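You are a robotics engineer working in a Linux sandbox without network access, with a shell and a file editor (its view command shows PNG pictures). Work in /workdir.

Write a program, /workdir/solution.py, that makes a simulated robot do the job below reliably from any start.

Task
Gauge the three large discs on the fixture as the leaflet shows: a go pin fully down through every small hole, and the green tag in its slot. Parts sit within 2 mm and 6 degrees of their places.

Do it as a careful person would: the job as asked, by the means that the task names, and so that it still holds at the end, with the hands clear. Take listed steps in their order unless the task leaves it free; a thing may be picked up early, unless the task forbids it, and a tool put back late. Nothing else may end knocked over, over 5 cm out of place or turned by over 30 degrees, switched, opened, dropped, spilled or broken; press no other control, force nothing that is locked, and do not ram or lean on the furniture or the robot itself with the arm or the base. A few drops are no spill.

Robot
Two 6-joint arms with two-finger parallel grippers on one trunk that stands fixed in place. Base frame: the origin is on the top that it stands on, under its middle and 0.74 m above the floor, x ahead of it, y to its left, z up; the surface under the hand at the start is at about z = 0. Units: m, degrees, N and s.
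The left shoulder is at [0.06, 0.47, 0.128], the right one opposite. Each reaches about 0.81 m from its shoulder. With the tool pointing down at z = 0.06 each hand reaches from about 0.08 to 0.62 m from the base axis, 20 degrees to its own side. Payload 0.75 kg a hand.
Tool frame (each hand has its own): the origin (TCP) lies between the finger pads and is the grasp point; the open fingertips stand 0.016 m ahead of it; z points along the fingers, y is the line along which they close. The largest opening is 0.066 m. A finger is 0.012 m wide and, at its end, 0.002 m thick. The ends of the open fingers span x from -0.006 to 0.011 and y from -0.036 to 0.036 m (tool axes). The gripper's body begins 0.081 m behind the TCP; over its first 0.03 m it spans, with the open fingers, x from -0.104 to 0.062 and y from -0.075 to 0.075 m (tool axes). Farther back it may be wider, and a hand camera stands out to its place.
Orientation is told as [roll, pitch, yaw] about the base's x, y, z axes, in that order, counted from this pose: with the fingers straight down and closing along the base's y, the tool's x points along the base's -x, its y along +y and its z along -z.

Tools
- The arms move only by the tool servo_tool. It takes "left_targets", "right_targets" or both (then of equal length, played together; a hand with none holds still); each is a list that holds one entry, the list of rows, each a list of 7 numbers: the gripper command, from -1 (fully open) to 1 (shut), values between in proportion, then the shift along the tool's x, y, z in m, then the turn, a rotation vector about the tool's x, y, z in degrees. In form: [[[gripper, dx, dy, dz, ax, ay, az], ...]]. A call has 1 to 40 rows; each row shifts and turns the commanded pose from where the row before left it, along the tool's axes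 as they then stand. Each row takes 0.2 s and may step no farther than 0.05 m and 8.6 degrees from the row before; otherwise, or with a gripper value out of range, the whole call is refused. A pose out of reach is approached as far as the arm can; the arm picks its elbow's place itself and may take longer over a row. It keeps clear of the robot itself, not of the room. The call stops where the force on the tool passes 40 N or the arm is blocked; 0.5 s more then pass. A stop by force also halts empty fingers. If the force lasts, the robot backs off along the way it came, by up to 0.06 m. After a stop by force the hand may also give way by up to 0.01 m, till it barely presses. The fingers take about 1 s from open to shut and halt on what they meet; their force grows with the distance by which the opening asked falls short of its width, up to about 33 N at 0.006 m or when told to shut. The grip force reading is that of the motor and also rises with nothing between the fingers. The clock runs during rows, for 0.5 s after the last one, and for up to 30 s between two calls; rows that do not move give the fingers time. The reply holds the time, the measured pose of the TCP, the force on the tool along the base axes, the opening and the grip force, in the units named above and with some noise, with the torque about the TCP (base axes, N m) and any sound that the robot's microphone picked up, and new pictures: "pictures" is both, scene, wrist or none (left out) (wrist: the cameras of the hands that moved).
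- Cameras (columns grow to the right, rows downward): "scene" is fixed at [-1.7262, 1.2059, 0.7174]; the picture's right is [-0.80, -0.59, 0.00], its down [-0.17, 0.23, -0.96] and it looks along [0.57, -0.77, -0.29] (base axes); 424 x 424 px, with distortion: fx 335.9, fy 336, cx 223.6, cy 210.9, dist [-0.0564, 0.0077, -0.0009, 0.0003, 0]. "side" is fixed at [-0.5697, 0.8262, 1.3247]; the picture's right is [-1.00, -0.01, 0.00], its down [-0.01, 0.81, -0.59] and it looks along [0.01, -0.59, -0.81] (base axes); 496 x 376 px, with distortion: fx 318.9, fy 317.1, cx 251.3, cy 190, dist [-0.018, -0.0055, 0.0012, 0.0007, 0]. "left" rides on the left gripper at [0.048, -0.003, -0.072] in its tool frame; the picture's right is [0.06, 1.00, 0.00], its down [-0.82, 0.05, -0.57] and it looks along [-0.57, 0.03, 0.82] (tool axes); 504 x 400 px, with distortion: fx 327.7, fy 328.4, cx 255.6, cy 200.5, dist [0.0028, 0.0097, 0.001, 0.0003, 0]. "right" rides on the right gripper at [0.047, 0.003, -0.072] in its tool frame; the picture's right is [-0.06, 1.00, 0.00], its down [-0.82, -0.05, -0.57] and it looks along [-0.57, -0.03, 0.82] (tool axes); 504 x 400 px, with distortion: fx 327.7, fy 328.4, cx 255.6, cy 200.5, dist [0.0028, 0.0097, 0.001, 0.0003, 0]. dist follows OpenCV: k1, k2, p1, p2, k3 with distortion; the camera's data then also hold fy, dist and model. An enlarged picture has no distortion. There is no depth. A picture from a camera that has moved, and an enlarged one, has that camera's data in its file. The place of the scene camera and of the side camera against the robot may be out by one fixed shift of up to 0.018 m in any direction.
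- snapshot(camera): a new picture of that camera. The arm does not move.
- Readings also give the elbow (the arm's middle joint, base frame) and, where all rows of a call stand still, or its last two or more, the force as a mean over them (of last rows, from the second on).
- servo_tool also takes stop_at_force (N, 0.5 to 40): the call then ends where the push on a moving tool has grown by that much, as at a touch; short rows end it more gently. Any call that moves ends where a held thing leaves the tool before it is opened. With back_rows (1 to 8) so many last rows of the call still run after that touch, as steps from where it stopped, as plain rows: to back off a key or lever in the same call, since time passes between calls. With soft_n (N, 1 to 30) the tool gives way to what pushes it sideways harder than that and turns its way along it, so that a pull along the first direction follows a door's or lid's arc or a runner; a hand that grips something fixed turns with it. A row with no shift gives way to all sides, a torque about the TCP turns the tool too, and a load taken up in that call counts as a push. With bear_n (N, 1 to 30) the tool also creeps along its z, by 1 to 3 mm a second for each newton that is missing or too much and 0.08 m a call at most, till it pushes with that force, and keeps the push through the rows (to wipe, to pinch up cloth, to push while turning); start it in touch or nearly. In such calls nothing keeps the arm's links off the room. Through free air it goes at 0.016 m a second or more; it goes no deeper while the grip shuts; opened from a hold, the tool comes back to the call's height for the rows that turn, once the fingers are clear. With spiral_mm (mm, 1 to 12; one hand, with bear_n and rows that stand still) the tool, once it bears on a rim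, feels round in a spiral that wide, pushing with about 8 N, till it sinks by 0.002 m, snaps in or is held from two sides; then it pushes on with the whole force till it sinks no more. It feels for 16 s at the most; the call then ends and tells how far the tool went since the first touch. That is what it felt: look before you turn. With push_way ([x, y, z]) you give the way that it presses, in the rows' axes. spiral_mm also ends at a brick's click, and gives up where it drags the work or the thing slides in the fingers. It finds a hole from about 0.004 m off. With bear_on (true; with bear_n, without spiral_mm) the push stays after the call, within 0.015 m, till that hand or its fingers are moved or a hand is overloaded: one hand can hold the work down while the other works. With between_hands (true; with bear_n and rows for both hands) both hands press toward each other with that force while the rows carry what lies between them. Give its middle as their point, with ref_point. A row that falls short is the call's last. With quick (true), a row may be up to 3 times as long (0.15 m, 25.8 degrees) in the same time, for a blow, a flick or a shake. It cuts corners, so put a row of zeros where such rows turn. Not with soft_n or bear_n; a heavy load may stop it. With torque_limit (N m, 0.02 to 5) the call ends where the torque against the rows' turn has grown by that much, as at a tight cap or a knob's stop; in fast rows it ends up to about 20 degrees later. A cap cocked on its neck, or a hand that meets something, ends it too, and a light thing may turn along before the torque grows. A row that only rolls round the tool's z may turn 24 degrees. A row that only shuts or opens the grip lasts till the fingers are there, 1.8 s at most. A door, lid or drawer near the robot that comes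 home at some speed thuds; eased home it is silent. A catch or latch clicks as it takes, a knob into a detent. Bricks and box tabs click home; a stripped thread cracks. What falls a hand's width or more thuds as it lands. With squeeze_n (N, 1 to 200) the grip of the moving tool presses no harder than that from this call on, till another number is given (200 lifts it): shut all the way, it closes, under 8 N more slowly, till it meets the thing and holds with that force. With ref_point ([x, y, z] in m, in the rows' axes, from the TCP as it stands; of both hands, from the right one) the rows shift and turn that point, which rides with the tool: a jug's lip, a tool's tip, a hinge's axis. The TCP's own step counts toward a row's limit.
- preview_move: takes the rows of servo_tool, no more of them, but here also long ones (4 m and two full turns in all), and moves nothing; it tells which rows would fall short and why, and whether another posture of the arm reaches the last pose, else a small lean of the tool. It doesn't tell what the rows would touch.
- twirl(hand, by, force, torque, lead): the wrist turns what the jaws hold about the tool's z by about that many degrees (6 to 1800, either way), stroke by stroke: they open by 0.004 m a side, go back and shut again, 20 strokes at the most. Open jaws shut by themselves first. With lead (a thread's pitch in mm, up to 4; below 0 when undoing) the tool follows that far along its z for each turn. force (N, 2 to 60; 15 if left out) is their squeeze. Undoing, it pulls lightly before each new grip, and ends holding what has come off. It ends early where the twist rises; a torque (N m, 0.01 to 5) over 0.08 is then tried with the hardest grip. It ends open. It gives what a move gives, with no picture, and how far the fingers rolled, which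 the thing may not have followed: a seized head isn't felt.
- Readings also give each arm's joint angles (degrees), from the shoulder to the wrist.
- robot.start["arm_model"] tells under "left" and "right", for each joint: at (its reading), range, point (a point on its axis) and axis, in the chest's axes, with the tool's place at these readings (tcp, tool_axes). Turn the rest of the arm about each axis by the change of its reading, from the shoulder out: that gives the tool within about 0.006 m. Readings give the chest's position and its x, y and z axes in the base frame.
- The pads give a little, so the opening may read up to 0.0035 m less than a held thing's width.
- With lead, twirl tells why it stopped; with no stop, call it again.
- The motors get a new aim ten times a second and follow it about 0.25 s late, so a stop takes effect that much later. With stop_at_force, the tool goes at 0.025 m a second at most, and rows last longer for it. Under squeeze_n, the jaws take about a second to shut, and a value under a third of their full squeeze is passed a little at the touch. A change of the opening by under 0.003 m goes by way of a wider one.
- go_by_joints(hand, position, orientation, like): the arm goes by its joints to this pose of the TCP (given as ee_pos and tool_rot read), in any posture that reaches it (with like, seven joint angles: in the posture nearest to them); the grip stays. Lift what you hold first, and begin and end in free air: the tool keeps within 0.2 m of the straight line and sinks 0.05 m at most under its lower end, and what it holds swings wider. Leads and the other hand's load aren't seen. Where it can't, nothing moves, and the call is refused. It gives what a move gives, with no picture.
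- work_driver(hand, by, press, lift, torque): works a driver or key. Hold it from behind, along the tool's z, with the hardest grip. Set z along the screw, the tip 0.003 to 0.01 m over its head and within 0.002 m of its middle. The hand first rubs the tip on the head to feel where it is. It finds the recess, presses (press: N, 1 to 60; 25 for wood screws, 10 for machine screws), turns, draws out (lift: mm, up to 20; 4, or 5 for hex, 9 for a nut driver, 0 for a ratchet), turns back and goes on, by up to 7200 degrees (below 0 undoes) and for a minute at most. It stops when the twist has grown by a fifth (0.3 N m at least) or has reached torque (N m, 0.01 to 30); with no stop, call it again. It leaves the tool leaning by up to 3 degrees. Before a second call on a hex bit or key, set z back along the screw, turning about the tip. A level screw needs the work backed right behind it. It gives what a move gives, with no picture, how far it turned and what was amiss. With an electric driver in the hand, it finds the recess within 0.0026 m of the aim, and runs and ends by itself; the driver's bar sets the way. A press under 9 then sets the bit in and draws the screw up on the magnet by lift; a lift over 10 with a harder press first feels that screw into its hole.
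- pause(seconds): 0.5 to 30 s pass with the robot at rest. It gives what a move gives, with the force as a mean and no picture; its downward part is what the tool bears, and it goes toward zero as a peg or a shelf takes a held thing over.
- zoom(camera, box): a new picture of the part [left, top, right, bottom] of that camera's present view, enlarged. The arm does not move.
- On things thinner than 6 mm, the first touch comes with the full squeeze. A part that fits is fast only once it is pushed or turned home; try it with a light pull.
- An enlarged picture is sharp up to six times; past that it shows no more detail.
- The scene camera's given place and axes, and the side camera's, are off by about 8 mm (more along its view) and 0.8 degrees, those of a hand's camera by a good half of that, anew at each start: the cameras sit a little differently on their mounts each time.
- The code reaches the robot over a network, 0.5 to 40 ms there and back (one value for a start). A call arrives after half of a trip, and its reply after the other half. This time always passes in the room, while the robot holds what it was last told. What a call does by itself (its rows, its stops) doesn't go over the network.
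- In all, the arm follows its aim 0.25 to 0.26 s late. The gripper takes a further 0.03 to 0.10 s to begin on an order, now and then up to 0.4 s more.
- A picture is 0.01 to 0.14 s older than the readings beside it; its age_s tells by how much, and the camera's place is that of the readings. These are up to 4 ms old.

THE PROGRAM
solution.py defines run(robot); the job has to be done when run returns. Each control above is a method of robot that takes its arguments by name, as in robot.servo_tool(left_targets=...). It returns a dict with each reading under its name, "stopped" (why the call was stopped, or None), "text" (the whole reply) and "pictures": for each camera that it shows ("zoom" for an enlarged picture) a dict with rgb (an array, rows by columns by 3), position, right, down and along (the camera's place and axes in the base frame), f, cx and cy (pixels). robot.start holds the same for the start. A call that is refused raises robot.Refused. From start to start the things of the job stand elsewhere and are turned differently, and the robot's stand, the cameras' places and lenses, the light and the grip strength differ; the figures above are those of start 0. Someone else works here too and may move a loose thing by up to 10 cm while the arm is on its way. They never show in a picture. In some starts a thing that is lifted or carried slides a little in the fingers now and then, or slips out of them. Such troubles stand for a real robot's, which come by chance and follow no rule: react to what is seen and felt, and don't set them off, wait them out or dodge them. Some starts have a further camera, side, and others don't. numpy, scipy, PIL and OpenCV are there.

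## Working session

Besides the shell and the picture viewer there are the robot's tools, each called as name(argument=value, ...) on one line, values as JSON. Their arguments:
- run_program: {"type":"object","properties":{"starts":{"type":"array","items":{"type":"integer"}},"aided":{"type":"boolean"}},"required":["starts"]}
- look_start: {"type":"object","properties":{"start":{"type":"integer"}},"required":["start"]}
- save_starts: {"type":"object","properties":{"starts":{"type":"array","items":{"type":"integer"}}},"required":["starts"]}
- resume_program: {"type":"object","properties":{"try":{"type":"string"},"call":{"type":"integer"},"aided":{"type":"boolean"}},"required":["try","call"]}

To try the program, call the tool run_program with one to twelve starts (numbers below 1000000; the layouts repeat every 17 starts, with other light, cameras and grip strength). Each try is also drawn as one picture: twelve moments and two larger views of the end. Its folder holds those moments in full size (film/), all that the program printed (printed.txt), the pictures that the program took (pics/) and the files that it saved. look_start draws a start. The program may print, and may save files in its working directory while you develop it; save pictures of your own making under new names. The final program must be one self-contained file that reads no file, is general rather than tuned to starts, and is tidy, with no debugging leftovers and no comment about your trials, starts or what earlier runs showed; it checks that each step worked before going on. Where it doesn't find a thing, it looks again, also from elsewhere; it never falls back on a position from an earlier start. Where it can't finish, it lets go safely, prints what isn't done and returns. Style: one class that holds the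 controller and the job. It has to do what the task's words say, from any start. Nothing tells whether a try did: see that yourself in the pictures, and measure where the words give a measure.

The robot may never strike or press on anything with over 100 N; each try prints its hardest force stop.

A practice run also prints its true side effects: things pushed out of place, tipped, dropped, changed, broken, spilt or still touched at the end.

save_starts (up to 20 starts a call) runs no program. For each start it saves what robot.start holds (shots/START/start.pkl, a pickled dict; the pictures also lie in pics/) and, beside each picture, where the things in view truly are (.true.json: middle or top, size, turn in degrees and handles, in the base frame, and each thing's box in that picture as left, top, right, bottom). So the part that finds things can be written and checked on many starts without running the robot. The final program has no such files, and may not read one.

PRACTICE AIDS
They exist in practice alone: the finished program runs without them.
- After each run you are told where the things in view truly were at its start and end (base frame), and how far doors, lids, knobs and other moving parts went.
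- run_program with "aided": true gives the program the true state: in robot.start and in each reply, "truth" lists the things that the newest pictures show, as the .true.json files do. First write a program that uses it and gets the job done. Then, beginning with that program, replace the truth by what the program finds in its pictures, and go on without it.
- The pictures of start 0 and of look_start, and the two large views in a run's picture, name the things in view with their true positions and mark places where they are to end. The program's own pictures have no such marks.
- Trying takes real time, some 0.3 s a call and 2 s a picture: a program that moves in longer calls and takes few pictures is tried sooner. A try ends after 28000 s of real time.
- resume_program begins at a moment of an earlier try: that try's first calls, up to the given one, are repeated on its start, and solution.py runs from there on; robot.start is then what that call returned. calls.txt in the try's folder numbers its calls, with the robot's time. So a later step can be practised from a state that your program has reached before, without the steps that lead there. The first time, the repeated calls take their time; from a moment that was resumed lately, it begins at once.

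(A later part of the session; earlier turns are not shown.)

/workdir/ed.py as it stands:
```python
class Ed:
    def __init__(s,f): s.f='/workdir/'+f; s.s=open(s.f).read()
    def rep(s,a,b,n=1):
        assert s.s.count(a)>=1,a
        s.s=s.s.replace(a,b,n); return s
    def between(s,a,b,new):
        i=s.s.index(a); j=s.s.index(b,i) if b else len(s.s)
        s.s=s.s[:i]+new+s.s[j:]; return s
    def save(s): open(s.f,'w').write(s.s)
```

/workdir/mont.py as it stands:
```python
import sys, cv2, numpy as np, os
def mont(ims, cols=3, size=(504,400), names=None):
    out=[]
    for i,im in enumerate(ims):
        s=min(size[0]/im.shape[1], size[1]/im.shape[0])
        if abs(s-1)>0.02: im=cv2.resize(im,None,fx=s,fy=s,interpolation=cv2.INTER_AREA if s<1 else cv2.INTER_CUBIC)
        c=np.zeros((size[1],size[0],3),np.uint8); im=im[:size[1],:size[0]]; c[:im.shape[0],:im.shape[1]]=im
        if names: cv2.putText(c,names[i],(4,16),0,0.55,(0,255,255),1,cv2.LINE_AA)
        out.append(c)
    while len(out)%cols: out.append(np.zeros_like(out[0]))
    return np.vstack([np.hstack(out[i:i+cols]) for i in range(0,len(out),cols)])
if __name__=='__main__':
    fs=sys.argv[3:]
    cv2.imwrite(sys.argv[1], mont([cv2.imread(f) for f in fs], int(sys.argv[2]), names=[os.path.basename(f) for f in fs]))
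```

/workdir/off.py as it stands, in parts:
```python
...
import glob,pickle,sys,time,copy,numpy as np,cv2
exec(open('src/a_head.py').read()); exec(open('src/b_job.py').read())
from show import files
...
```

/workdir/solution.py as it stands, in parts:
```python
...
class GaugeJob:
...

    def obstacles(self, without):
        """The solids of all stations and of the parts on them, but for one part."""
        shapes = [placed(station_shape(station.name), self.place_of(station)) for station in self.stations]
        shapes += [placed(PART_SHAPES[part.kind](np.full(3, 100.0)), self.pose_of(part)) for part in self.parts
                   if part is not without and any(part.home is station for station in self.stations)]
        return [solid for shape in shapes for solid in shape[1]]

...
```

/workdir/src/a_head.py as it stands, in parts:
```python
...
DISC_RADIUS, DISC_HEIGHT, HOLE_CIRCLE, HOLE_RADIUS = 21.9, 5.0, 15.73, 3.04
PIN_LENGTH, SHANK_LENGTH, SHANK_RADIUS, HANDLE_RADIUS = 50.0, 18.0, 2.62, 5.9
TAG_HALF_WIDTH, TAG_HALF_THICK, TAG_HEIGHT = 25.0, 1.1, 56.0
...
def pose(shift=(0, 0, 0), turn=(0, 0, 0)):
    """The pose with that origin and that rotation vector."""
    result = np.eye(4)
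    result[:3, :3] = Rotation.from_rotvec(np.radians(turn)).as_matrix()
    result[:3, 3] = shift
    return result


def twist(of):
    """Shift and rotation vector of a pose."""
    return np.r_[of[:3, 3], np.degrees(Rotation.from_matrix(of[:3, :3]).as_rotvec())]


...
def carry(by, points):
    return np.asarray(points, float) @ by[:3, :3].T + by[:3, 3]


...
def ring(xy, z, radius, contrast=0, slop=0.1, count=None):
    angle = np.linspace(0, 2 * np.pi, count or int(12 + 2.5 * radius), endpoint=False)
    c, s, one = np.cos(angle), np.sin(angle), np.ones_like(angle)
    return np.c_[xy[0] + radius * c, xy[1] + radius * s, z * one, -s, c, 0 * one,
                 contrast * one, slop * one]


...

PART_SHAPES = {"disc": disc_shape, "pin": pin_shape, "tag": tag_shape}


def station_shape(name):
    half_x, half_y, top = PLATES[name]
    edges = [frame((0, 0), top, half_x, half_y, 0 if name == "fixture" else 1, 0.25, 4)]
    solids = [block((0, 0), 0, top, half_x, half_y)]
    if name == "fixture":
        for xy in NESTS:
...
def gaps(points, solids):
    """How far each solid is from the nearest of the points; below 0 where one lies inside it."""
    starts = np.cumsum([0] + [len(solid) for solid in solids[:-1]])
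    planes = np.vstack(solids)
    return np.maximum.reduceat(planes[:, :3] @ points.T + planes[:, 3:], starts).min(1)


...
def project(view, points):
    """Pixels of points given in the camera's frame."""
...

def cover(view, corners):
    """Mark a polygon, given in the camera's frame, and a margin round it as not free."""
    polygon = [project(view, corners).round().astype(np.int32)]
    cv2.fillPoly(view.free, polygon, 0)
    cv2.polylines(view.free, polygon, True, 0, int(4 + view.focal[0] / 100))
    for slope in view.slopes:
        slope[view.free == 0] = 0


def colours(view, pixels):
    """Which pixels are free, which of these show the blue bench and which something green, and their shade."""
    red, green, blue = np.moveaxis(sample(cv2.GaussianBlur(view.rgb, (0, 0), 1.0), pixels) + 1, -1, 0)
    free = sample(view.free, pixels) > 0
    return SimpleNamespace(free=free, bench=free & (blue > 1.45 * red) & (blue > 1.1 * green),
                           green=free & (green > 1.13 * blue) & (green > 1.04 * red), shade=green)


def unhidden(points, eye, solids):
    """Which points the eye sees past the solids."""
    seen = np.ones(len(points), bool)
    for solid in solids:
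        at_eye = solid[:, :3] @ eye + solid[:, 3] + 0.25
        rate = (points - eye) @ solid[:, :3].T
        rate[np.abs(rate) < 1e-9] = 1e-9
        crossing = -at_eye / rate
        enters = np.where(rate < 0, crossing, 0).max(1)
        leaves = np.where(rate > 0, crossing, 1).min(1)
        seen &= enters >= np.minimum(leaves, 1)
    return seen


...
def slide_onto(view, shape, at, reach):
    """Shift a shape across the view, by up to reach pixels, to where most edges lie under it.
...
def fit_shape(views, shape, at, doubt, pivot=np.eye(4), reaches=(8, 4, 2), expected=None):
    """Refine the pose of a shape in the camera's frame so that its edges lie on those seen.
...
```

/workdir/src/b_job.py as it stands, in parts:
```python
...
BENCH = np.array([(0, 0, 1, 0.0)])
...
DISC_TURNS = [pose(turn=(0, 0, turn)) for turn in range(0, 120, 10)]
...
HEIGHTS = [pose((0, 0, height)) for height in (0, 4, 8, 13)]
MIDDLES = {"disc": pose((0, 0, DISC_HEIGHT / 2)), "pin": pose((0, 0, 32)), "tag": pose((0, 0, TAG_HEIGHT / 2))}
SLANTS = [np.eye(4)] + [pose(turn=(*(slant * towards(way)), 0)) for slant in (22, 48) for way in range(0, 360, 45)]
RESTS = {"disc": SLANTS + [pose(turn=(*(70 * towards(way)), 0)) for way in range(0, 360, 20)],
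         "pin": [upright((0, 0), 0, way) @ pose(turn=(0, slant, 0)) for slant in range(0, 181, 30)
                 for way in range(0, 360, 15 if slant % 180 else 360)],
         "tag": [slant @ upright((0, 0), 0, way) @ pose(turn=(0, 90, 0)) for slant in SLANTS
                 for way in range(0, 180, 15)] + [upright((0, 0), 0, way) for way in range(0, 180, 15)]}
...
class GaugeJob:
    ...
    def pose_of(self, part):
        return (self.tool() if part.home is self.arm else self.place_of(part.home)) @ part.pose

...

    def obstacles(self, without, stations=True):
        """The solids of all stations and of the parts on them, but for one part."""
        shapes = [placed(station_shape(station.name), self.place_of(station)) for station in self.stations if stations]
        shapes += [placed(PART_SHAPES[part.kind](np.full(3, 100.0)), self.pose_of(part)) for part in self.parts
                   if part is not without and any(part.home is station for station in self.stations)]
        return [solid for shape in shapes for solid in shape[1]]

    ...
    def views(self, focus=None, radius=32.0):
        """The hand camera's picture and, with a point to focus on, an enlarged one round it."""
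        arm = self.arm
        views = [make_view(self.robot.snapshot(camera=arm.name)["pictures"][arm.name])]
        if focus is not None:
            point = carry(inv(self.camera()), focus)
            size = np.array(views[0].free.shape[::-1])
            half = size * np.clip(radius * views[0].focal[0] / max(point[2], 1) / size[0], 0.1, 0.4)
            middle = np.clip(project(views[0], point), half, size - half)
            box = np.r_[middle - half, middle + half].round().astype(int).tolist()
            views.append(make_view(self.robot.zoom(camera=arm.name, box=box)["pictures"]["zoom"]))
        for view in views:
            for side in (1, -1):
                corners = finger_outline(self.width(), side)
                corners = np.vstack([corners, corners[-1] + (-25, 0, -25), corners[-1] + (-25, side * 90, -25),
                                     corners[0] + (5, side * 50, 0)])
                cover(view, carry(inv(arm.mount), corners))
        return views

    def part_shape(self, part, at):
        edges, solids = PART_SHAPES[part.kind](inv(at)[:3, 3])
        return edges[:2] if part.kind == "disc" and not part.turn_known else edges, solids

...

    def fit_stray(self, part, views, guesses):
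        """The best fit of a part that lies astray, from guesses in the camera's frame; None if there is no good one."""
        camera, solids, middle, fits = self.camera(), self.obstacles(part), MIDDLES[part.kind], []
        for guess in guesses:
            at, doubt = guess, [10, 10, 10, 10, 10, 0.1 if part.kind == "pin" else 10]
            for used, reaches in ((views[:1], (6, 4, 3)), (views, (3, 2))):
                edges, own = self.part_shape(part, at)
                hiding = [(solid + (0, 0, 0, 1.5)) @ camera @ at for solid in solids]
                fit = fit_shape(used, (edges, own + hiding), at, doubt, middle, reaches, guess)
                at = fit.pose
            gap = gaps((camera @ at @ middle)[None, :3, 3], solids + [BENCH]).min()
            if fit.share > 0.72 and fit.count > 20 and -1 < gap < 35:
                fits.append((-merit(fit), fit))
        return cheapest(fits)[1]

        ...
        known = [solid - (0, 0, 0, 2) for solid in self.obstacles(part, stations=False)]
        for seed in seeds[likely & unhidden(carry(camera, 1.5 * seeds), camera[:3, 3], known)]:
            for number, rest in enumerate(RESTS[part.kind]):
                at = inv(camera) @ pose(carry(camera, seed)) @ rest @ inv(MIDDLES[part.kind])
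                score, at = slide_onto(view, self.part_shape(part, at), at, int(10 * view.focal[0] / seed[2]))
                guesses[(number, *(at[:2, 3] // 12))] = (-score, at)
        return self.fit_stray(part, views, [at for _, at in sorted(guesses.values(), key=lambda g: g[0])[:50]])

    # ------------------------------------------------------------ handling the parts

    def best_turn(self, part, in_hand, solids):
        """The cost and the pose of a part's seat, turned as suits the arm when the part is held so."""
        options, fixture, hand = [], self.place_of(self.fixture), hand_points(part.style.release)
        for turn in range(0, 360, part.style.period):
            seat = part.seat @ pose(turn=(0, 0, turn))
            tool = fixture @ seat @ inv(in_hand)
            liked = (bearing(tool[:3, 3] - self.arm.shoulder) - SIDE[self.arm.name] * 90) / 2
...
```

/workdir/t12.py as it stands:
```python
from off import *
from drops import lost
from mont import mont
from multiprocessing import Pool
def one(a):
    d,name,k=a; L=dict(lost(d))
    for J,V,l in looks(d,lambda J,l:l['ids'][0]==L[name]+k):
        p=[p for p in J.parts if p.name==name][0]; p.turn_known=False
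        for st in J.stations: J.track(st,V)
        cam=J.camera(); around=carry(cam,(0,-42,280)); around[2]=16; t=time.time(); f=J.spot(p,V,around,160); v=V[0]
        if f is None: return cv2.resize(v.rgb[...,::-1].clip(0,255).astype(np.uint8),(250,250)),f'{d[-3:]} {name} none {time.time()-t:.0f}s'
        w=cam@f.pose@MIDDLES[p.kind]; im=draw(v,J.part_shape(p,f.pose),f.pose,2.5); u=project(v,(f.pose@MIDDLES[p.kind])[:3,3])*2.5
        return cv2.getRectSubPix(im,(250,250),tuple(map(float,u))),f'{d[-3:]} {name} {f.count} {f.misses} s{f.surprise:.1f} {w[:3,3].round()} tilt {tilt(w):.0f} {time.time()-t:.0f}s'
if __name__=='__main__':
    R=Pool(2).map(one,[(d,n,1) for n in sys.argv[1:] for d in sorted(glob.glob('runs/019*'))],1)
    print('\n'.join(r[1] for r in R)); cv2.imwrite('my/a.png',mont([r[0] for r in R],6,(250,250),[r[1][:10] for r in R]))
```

View /workdir/my/a.png

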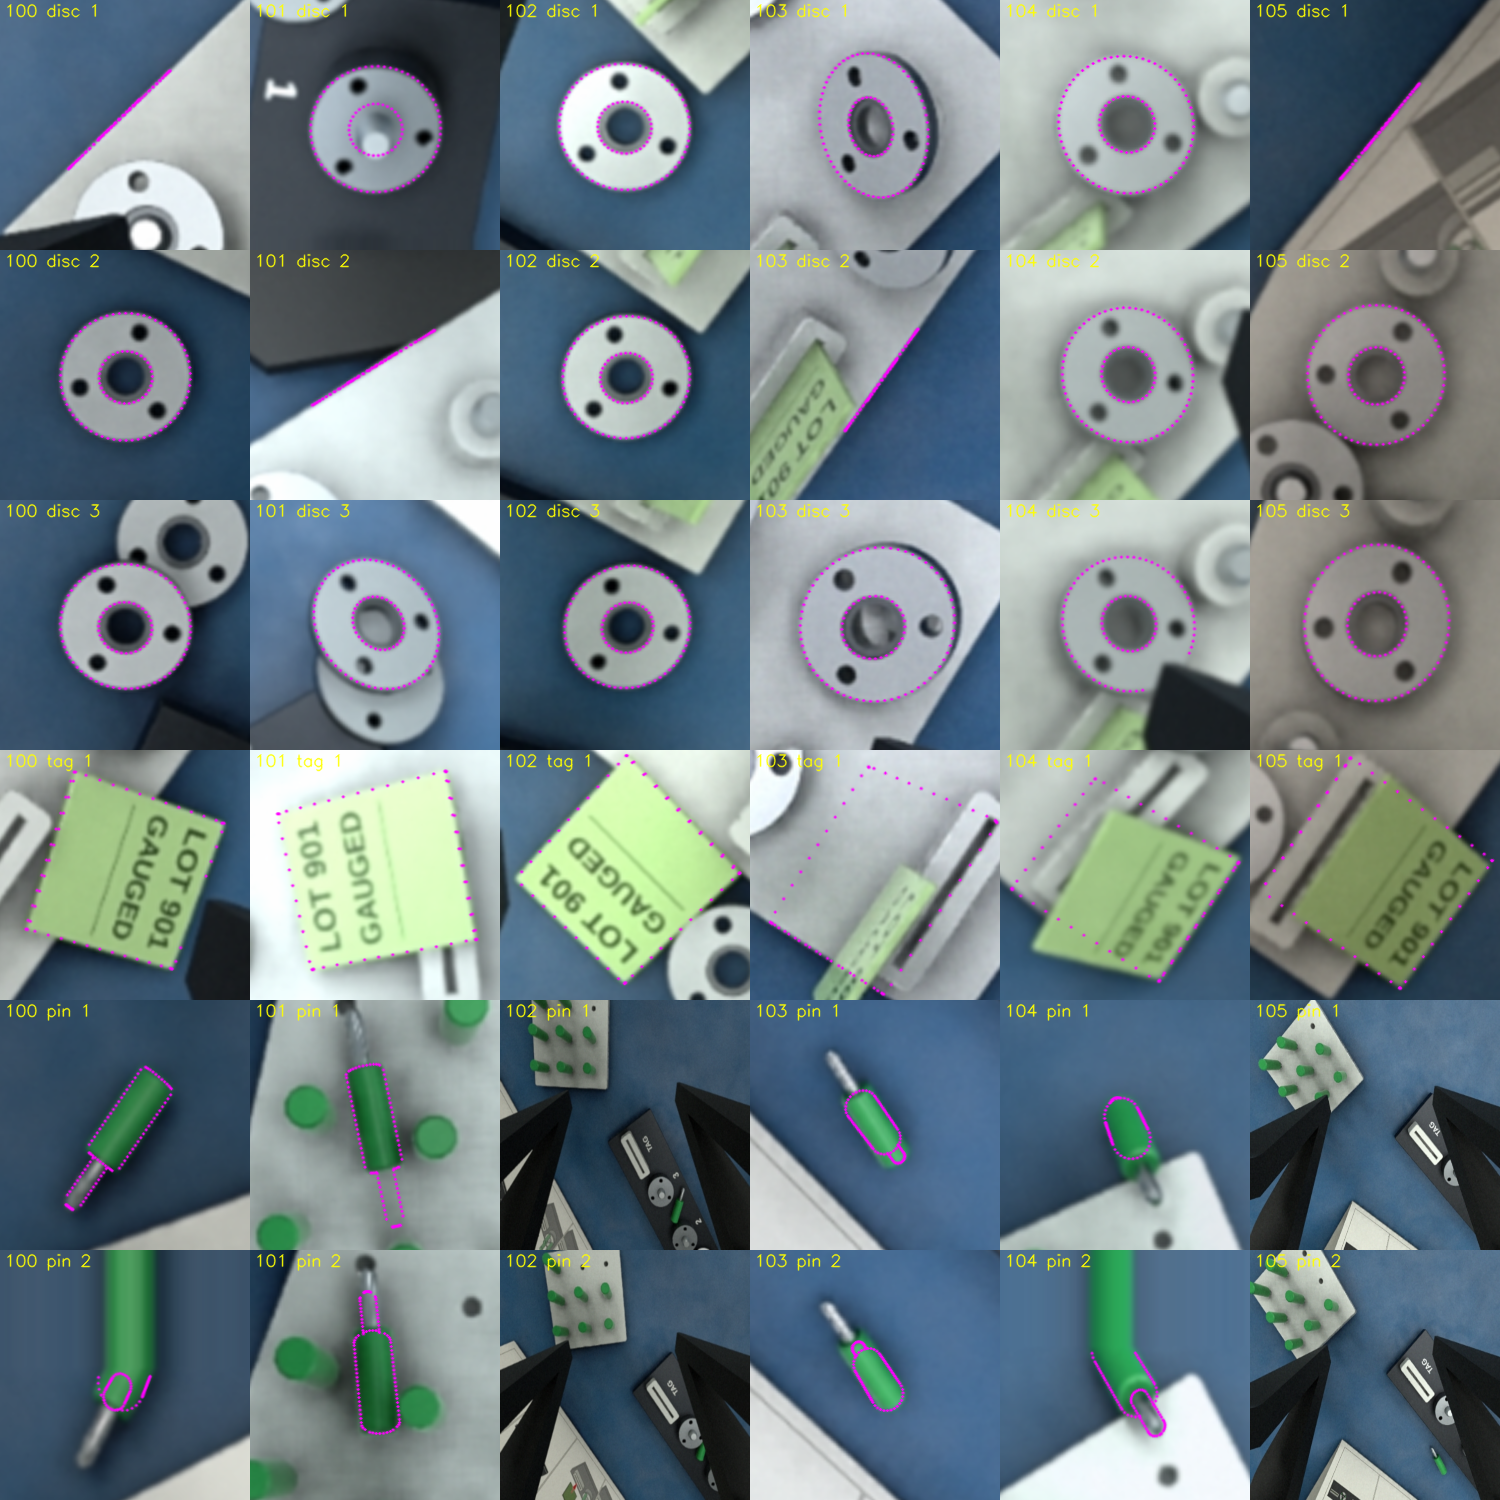

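```bash
cd /workdir && python3 - <<'E'
from ed import Ed
e=Ed('src/a_head.py')
e.rep('''PART_SHAPES = {"disc": disc_shape, "pin": pin_shape, "tag": tag_shape}
''','''PART_SHAPES = {"disc": disc_shape, "pin": pin_shape, "tag": tag_shape}
# The corners of each part's body; a pin's body is its handle.
BODIES = {"disc": np.vstack([ring((0, 0), z, DISC_RADIUS, count=20)[:, :3] for z in (0, DISC_HEIGHT)]),
          "pin": np.vstack([ring((0, 0), z, HANDLE_RADIUS, count=12)[:, :3] for z in (SHANK_LENGTH + 0.7, PIN_LENGTH - 0.3)]),
          "tag": np.array([(x, y, z) for x in (-1, 1) for y in (-1, 0, 1) for z in (0, 0.5, 1)])
          * (TAG_HALF_THICK, TAG_HALF_WIDTH, TAG_HEIGHT)}
MIDDLES = {kind: pose(corners.mean(0)) for kind, corners in BODIES.items()}
''')
e.between('''def cover(view, corners):''','''def colours''','''def silhouette(view, corners):
    return cv2.convexHull(project(view, corners).round().astype(np.int32))


def cover(view, polygon):
    """Mark a polygon of pixels, and a margin round it, as not free."""
    cv2.fillPoly(view.free, [polygon], 0)
    cv2.polylines(view.free, [polygon], True, 0, int(4 + view.focal[0] / 100))
    for slope in view.slopes:
        slope[view.free == 0] = 0


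''')
e.rep('''def unhidden(''','''def green_patches(view):
    """A picture in which each patch of green has its own number, and the sizes of the patches."""
    green = colours(view, np.indices(view.free.shape[::-1]).T).green
    numbers = cv2.connectedComponents(np.uint8(green))[1]
    return numbers, np.bincount(numbers.ravel())


def overlap(view, patches, corners):
    """How well, from 0 to 1, a body's silhouette agrees with the patches that it touches."""
    numbers, sizes = patches
    inside = cv2.fillConvexPoly(np.zeros_like(view.free), silhouette(view, corners), 1) & view.free
    hits = np.bincount(numbers[inside > 0], minlength=len(sizes))
    return hits[1:].sum() / (hits[0] + sizes[1:][hits[1:] > 0].sum() + 30)


def unhidden(''')
e.save()
e=Ed('src/b_job.py')
e.between('MIDDLES =','SLANTS =','')
e.rep("cover(view, carry(inv(arm.mount), corners))","cover(view, project(view, carry(inv(arm.mount), corners)).round().astype(np.int32))")
e.rep("without, stations=True):","without):").rep(" for station in self.stations if stations]"," for station in self.stations]")
e.between('''    def fit_stray(''','''    # ------------------------------------------------------------ handling''','''    def fit_stray(self, part, views, guesses, reach):
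        """The score, up to 1, and the pose of the best fit of a stray part within reach of these guesses."""
        view, camera, body, middle = views[0], self.camera(), BODIES[part.kind], MIDDLES[part.kind]
        patches, solids = green_patches(view), self.obstacles(part) + [BENCH]

        def judged(view, shape, at, reach):
            score, moved = slide_onto(view, shape, at, max(int(reach * view.focal[0] / at[2, 3]), 2))
            at = moved if reach else at
            if part.kind == "disc":
                return score * (-at[:3, 2] @ at[:3, 3] > 0.4 * norm(at[:3, 3])), at
            return (score + overlap(views[0], patches, carry(at, body))) / 2, at

        rough, fits = [], []
        for at in (inv(camera) @ guess for guess in guesses):
            rough.append(judged(view, self.part_shape(part, at), at, reach))
        tried = []
        for _, guess in sorted(rough, key=lambda found: -found[0]):
            if len(tried) == 30 or any(norm(twist(inv(guess) @ other)) < 6 for other in tried):
                continue
            tried.append(guess)
            at, doubt = guess, [12, 12, 12, 10, 10, 0.1 if part.kind == "pin" else 10]
            at = fit_shape([view], self.part_shape(part, at), at, doubt, middle, (6, 4, 3)).pose
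            shape = PART_SHAPES[part.kind](inv(at)[:3, 3])
            if part.kind == "disc":
                at = max((at @ turn for turn in DISC_TURNS), key=lambda turned: judged(view, shape, turned, 0)[0])
            at = fit_shape(views, shape, at, doubt, middle, (4, 3, 2)).pose
            sunk = -gaps(carry(camera @ at, 0.6 * body + 0.4 * body.mean(0)), solids).min()
            afloat = gaps(carry(camera @ at, body), solids).min()
            score = judged(views[-1], PART_SHAPES[part.kind](inv(at)[:3, 3]), at, 0)[0]
            fits.append((score - 0.04 * max(sunk - 3, afloat - 6, 0), camera @ at))
        return max(fits, key=lambda fit: fit[0], default=(0.0, None))

    def spot(self, part, views, around, radius):
        """Look round a point for a lost part, wherever its colour shows and in any way that it may lie."""
        camera = self.camera()
        for other in self.parts:
            if other is not part and other.home is not None and (other.kind != "disc" or part.kind == "disc"):
                for view in views:
                    cover(view, silhouette(view, carry(inv(camera) @ self.pose_of(other), BODIES[other.kind])))
        ticks = np.arange(-radius, radius + 1, 8 if part.kind == "pin" else 16)
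        seeds = np.array([around + (x, y, 0) for x in ticks for y in ticks])
        seen = colours(views[0], project(views[0], carry(inv(camera), seeds)))
        seeds = seeds[seen.free & ~seen.bench if part.kind == "disc" else seen.green]
        rests = [rest @ inv(MIDDLES[part.kind]) for rest in RESTS[part.kind]]
        return self.fit_stray(part, views, [pose(seed) @ rest for seed in seeds for rest in rests], 10)

''')
e.save()
e=Ed('t12.py')
e.rep("f=J.spot(p,V,around,160)","sc,w=J.spot(p,V,around,200)").rep("if f is None","if w is None").rep("w=cam@f.pose@MIDDLES[p.kind];","p.turn_known=True; f=SimpleNamespace(pose=inv(cam)@w); w=w@MIDDLES[p.kind];").rep("{f.count} {f.misses} s{f.surprise:.1f}","{sc:.2f}").rep("r[1][:10]","r[1][:15]")
e.save()
E
OMP_NUM_THREADS=1 python3 t12.py "disc 1" "disc 2" "tag 1" "pin 1" "pin 2" "pin 4" | paste - - 
```

```text
100 disc 1 0.74 [217. 350.  22.] tilt 10 8s	101 disc 1 0.77 [ 70. 144.  15.] tilt 37 11s
102 disc 1 0.84 [206. 143.   3.] tilt 0 9s	103 disc 1 0.67 [296. 314.  27.] tilt 47 9s
104 disc 1 0.73 [317. 312.  16.] tilt 20 8s	105 disc 1 0.67 [228. 227.  10.] tilt 2 11s
100 disc 2 0.81 [192. 189.   3.] tilt 1 8s	101 disc 2 0.76 [ 70. 144.  16.] tilt 37 8s
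102 disc 2 0.83 [206. 144.   3.] tilt 0 9s	103 disc 2 0.70 [296. 314.  24.] tilt 47 8s
104 disc 2 0.78 [274. 206.   9.] tilt 17 10s	105 disc 2 0.71 [186. 275.  11.] tilt 2 11s
100 tag 1 0.74 [260. 307.   8.] tilt 103 7s	101 tag 1 0.70 [ 84. 267.  21.] tilt 71 7s
102 tag 1 0.77 [160. 156.   7.] tilt 77 6s	103 tag 1 0.37 [516.  38.  14.] tilt 116 3s
104 tag 1 0.75 [363. 261.  16.] tilt 116 4s	105 tag 1 0.71 [286. 248.  15.] tilt 116 7s
100 pin 1 0.71 [ 145. -325.   13.] tilt 54 4s	101 pin 1 0.68 [  95. -288.   19.] tilt 84 6s
102 pin 1 0.54 [200. -66.  27.] tilt 134 8s	103 pin 1 0.64 [ 374. -144.    6.] tilt 115 4s
104 pin 1 0.64 [ 154. -333.   20.] tilt 135 2s	105 pin 1 none 0s
100 pin 2 0.65 [ 144. -325.   14.] tilt 80 6s	101 pin 2 0.63 [  93. -286.   33.] tilt 62 3s
102 pin 2 0.47 [213. -68.  20.] tilt 131 3s	103 pin 2 0.70 [ 296. -289.   25.] tilt 81 7s
104 pin 2 0.67 [ 156. -335.   25.] tilt 109 6s	105 pin 2 0.61 [342.  15.  -2.] tilt 92 2s
100 pin 4 0.70 [ 164. -109.    5.] tilt 80 7s	101 pin 4 0.73 [  88. -284.   21.] tilt 91 4s
102 pin 4 0.68 [ 181. -345.   22.] tilt 89 5s	103 pin 4 0.74 [ 297. -289.   23.] tilt 87 8s
104 pin 4 0.69 [ 156. -333.   17.] tilt 132 5s	105 pin 4 0.74 [ 312. -222.    3.] tilt 91 2s
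```

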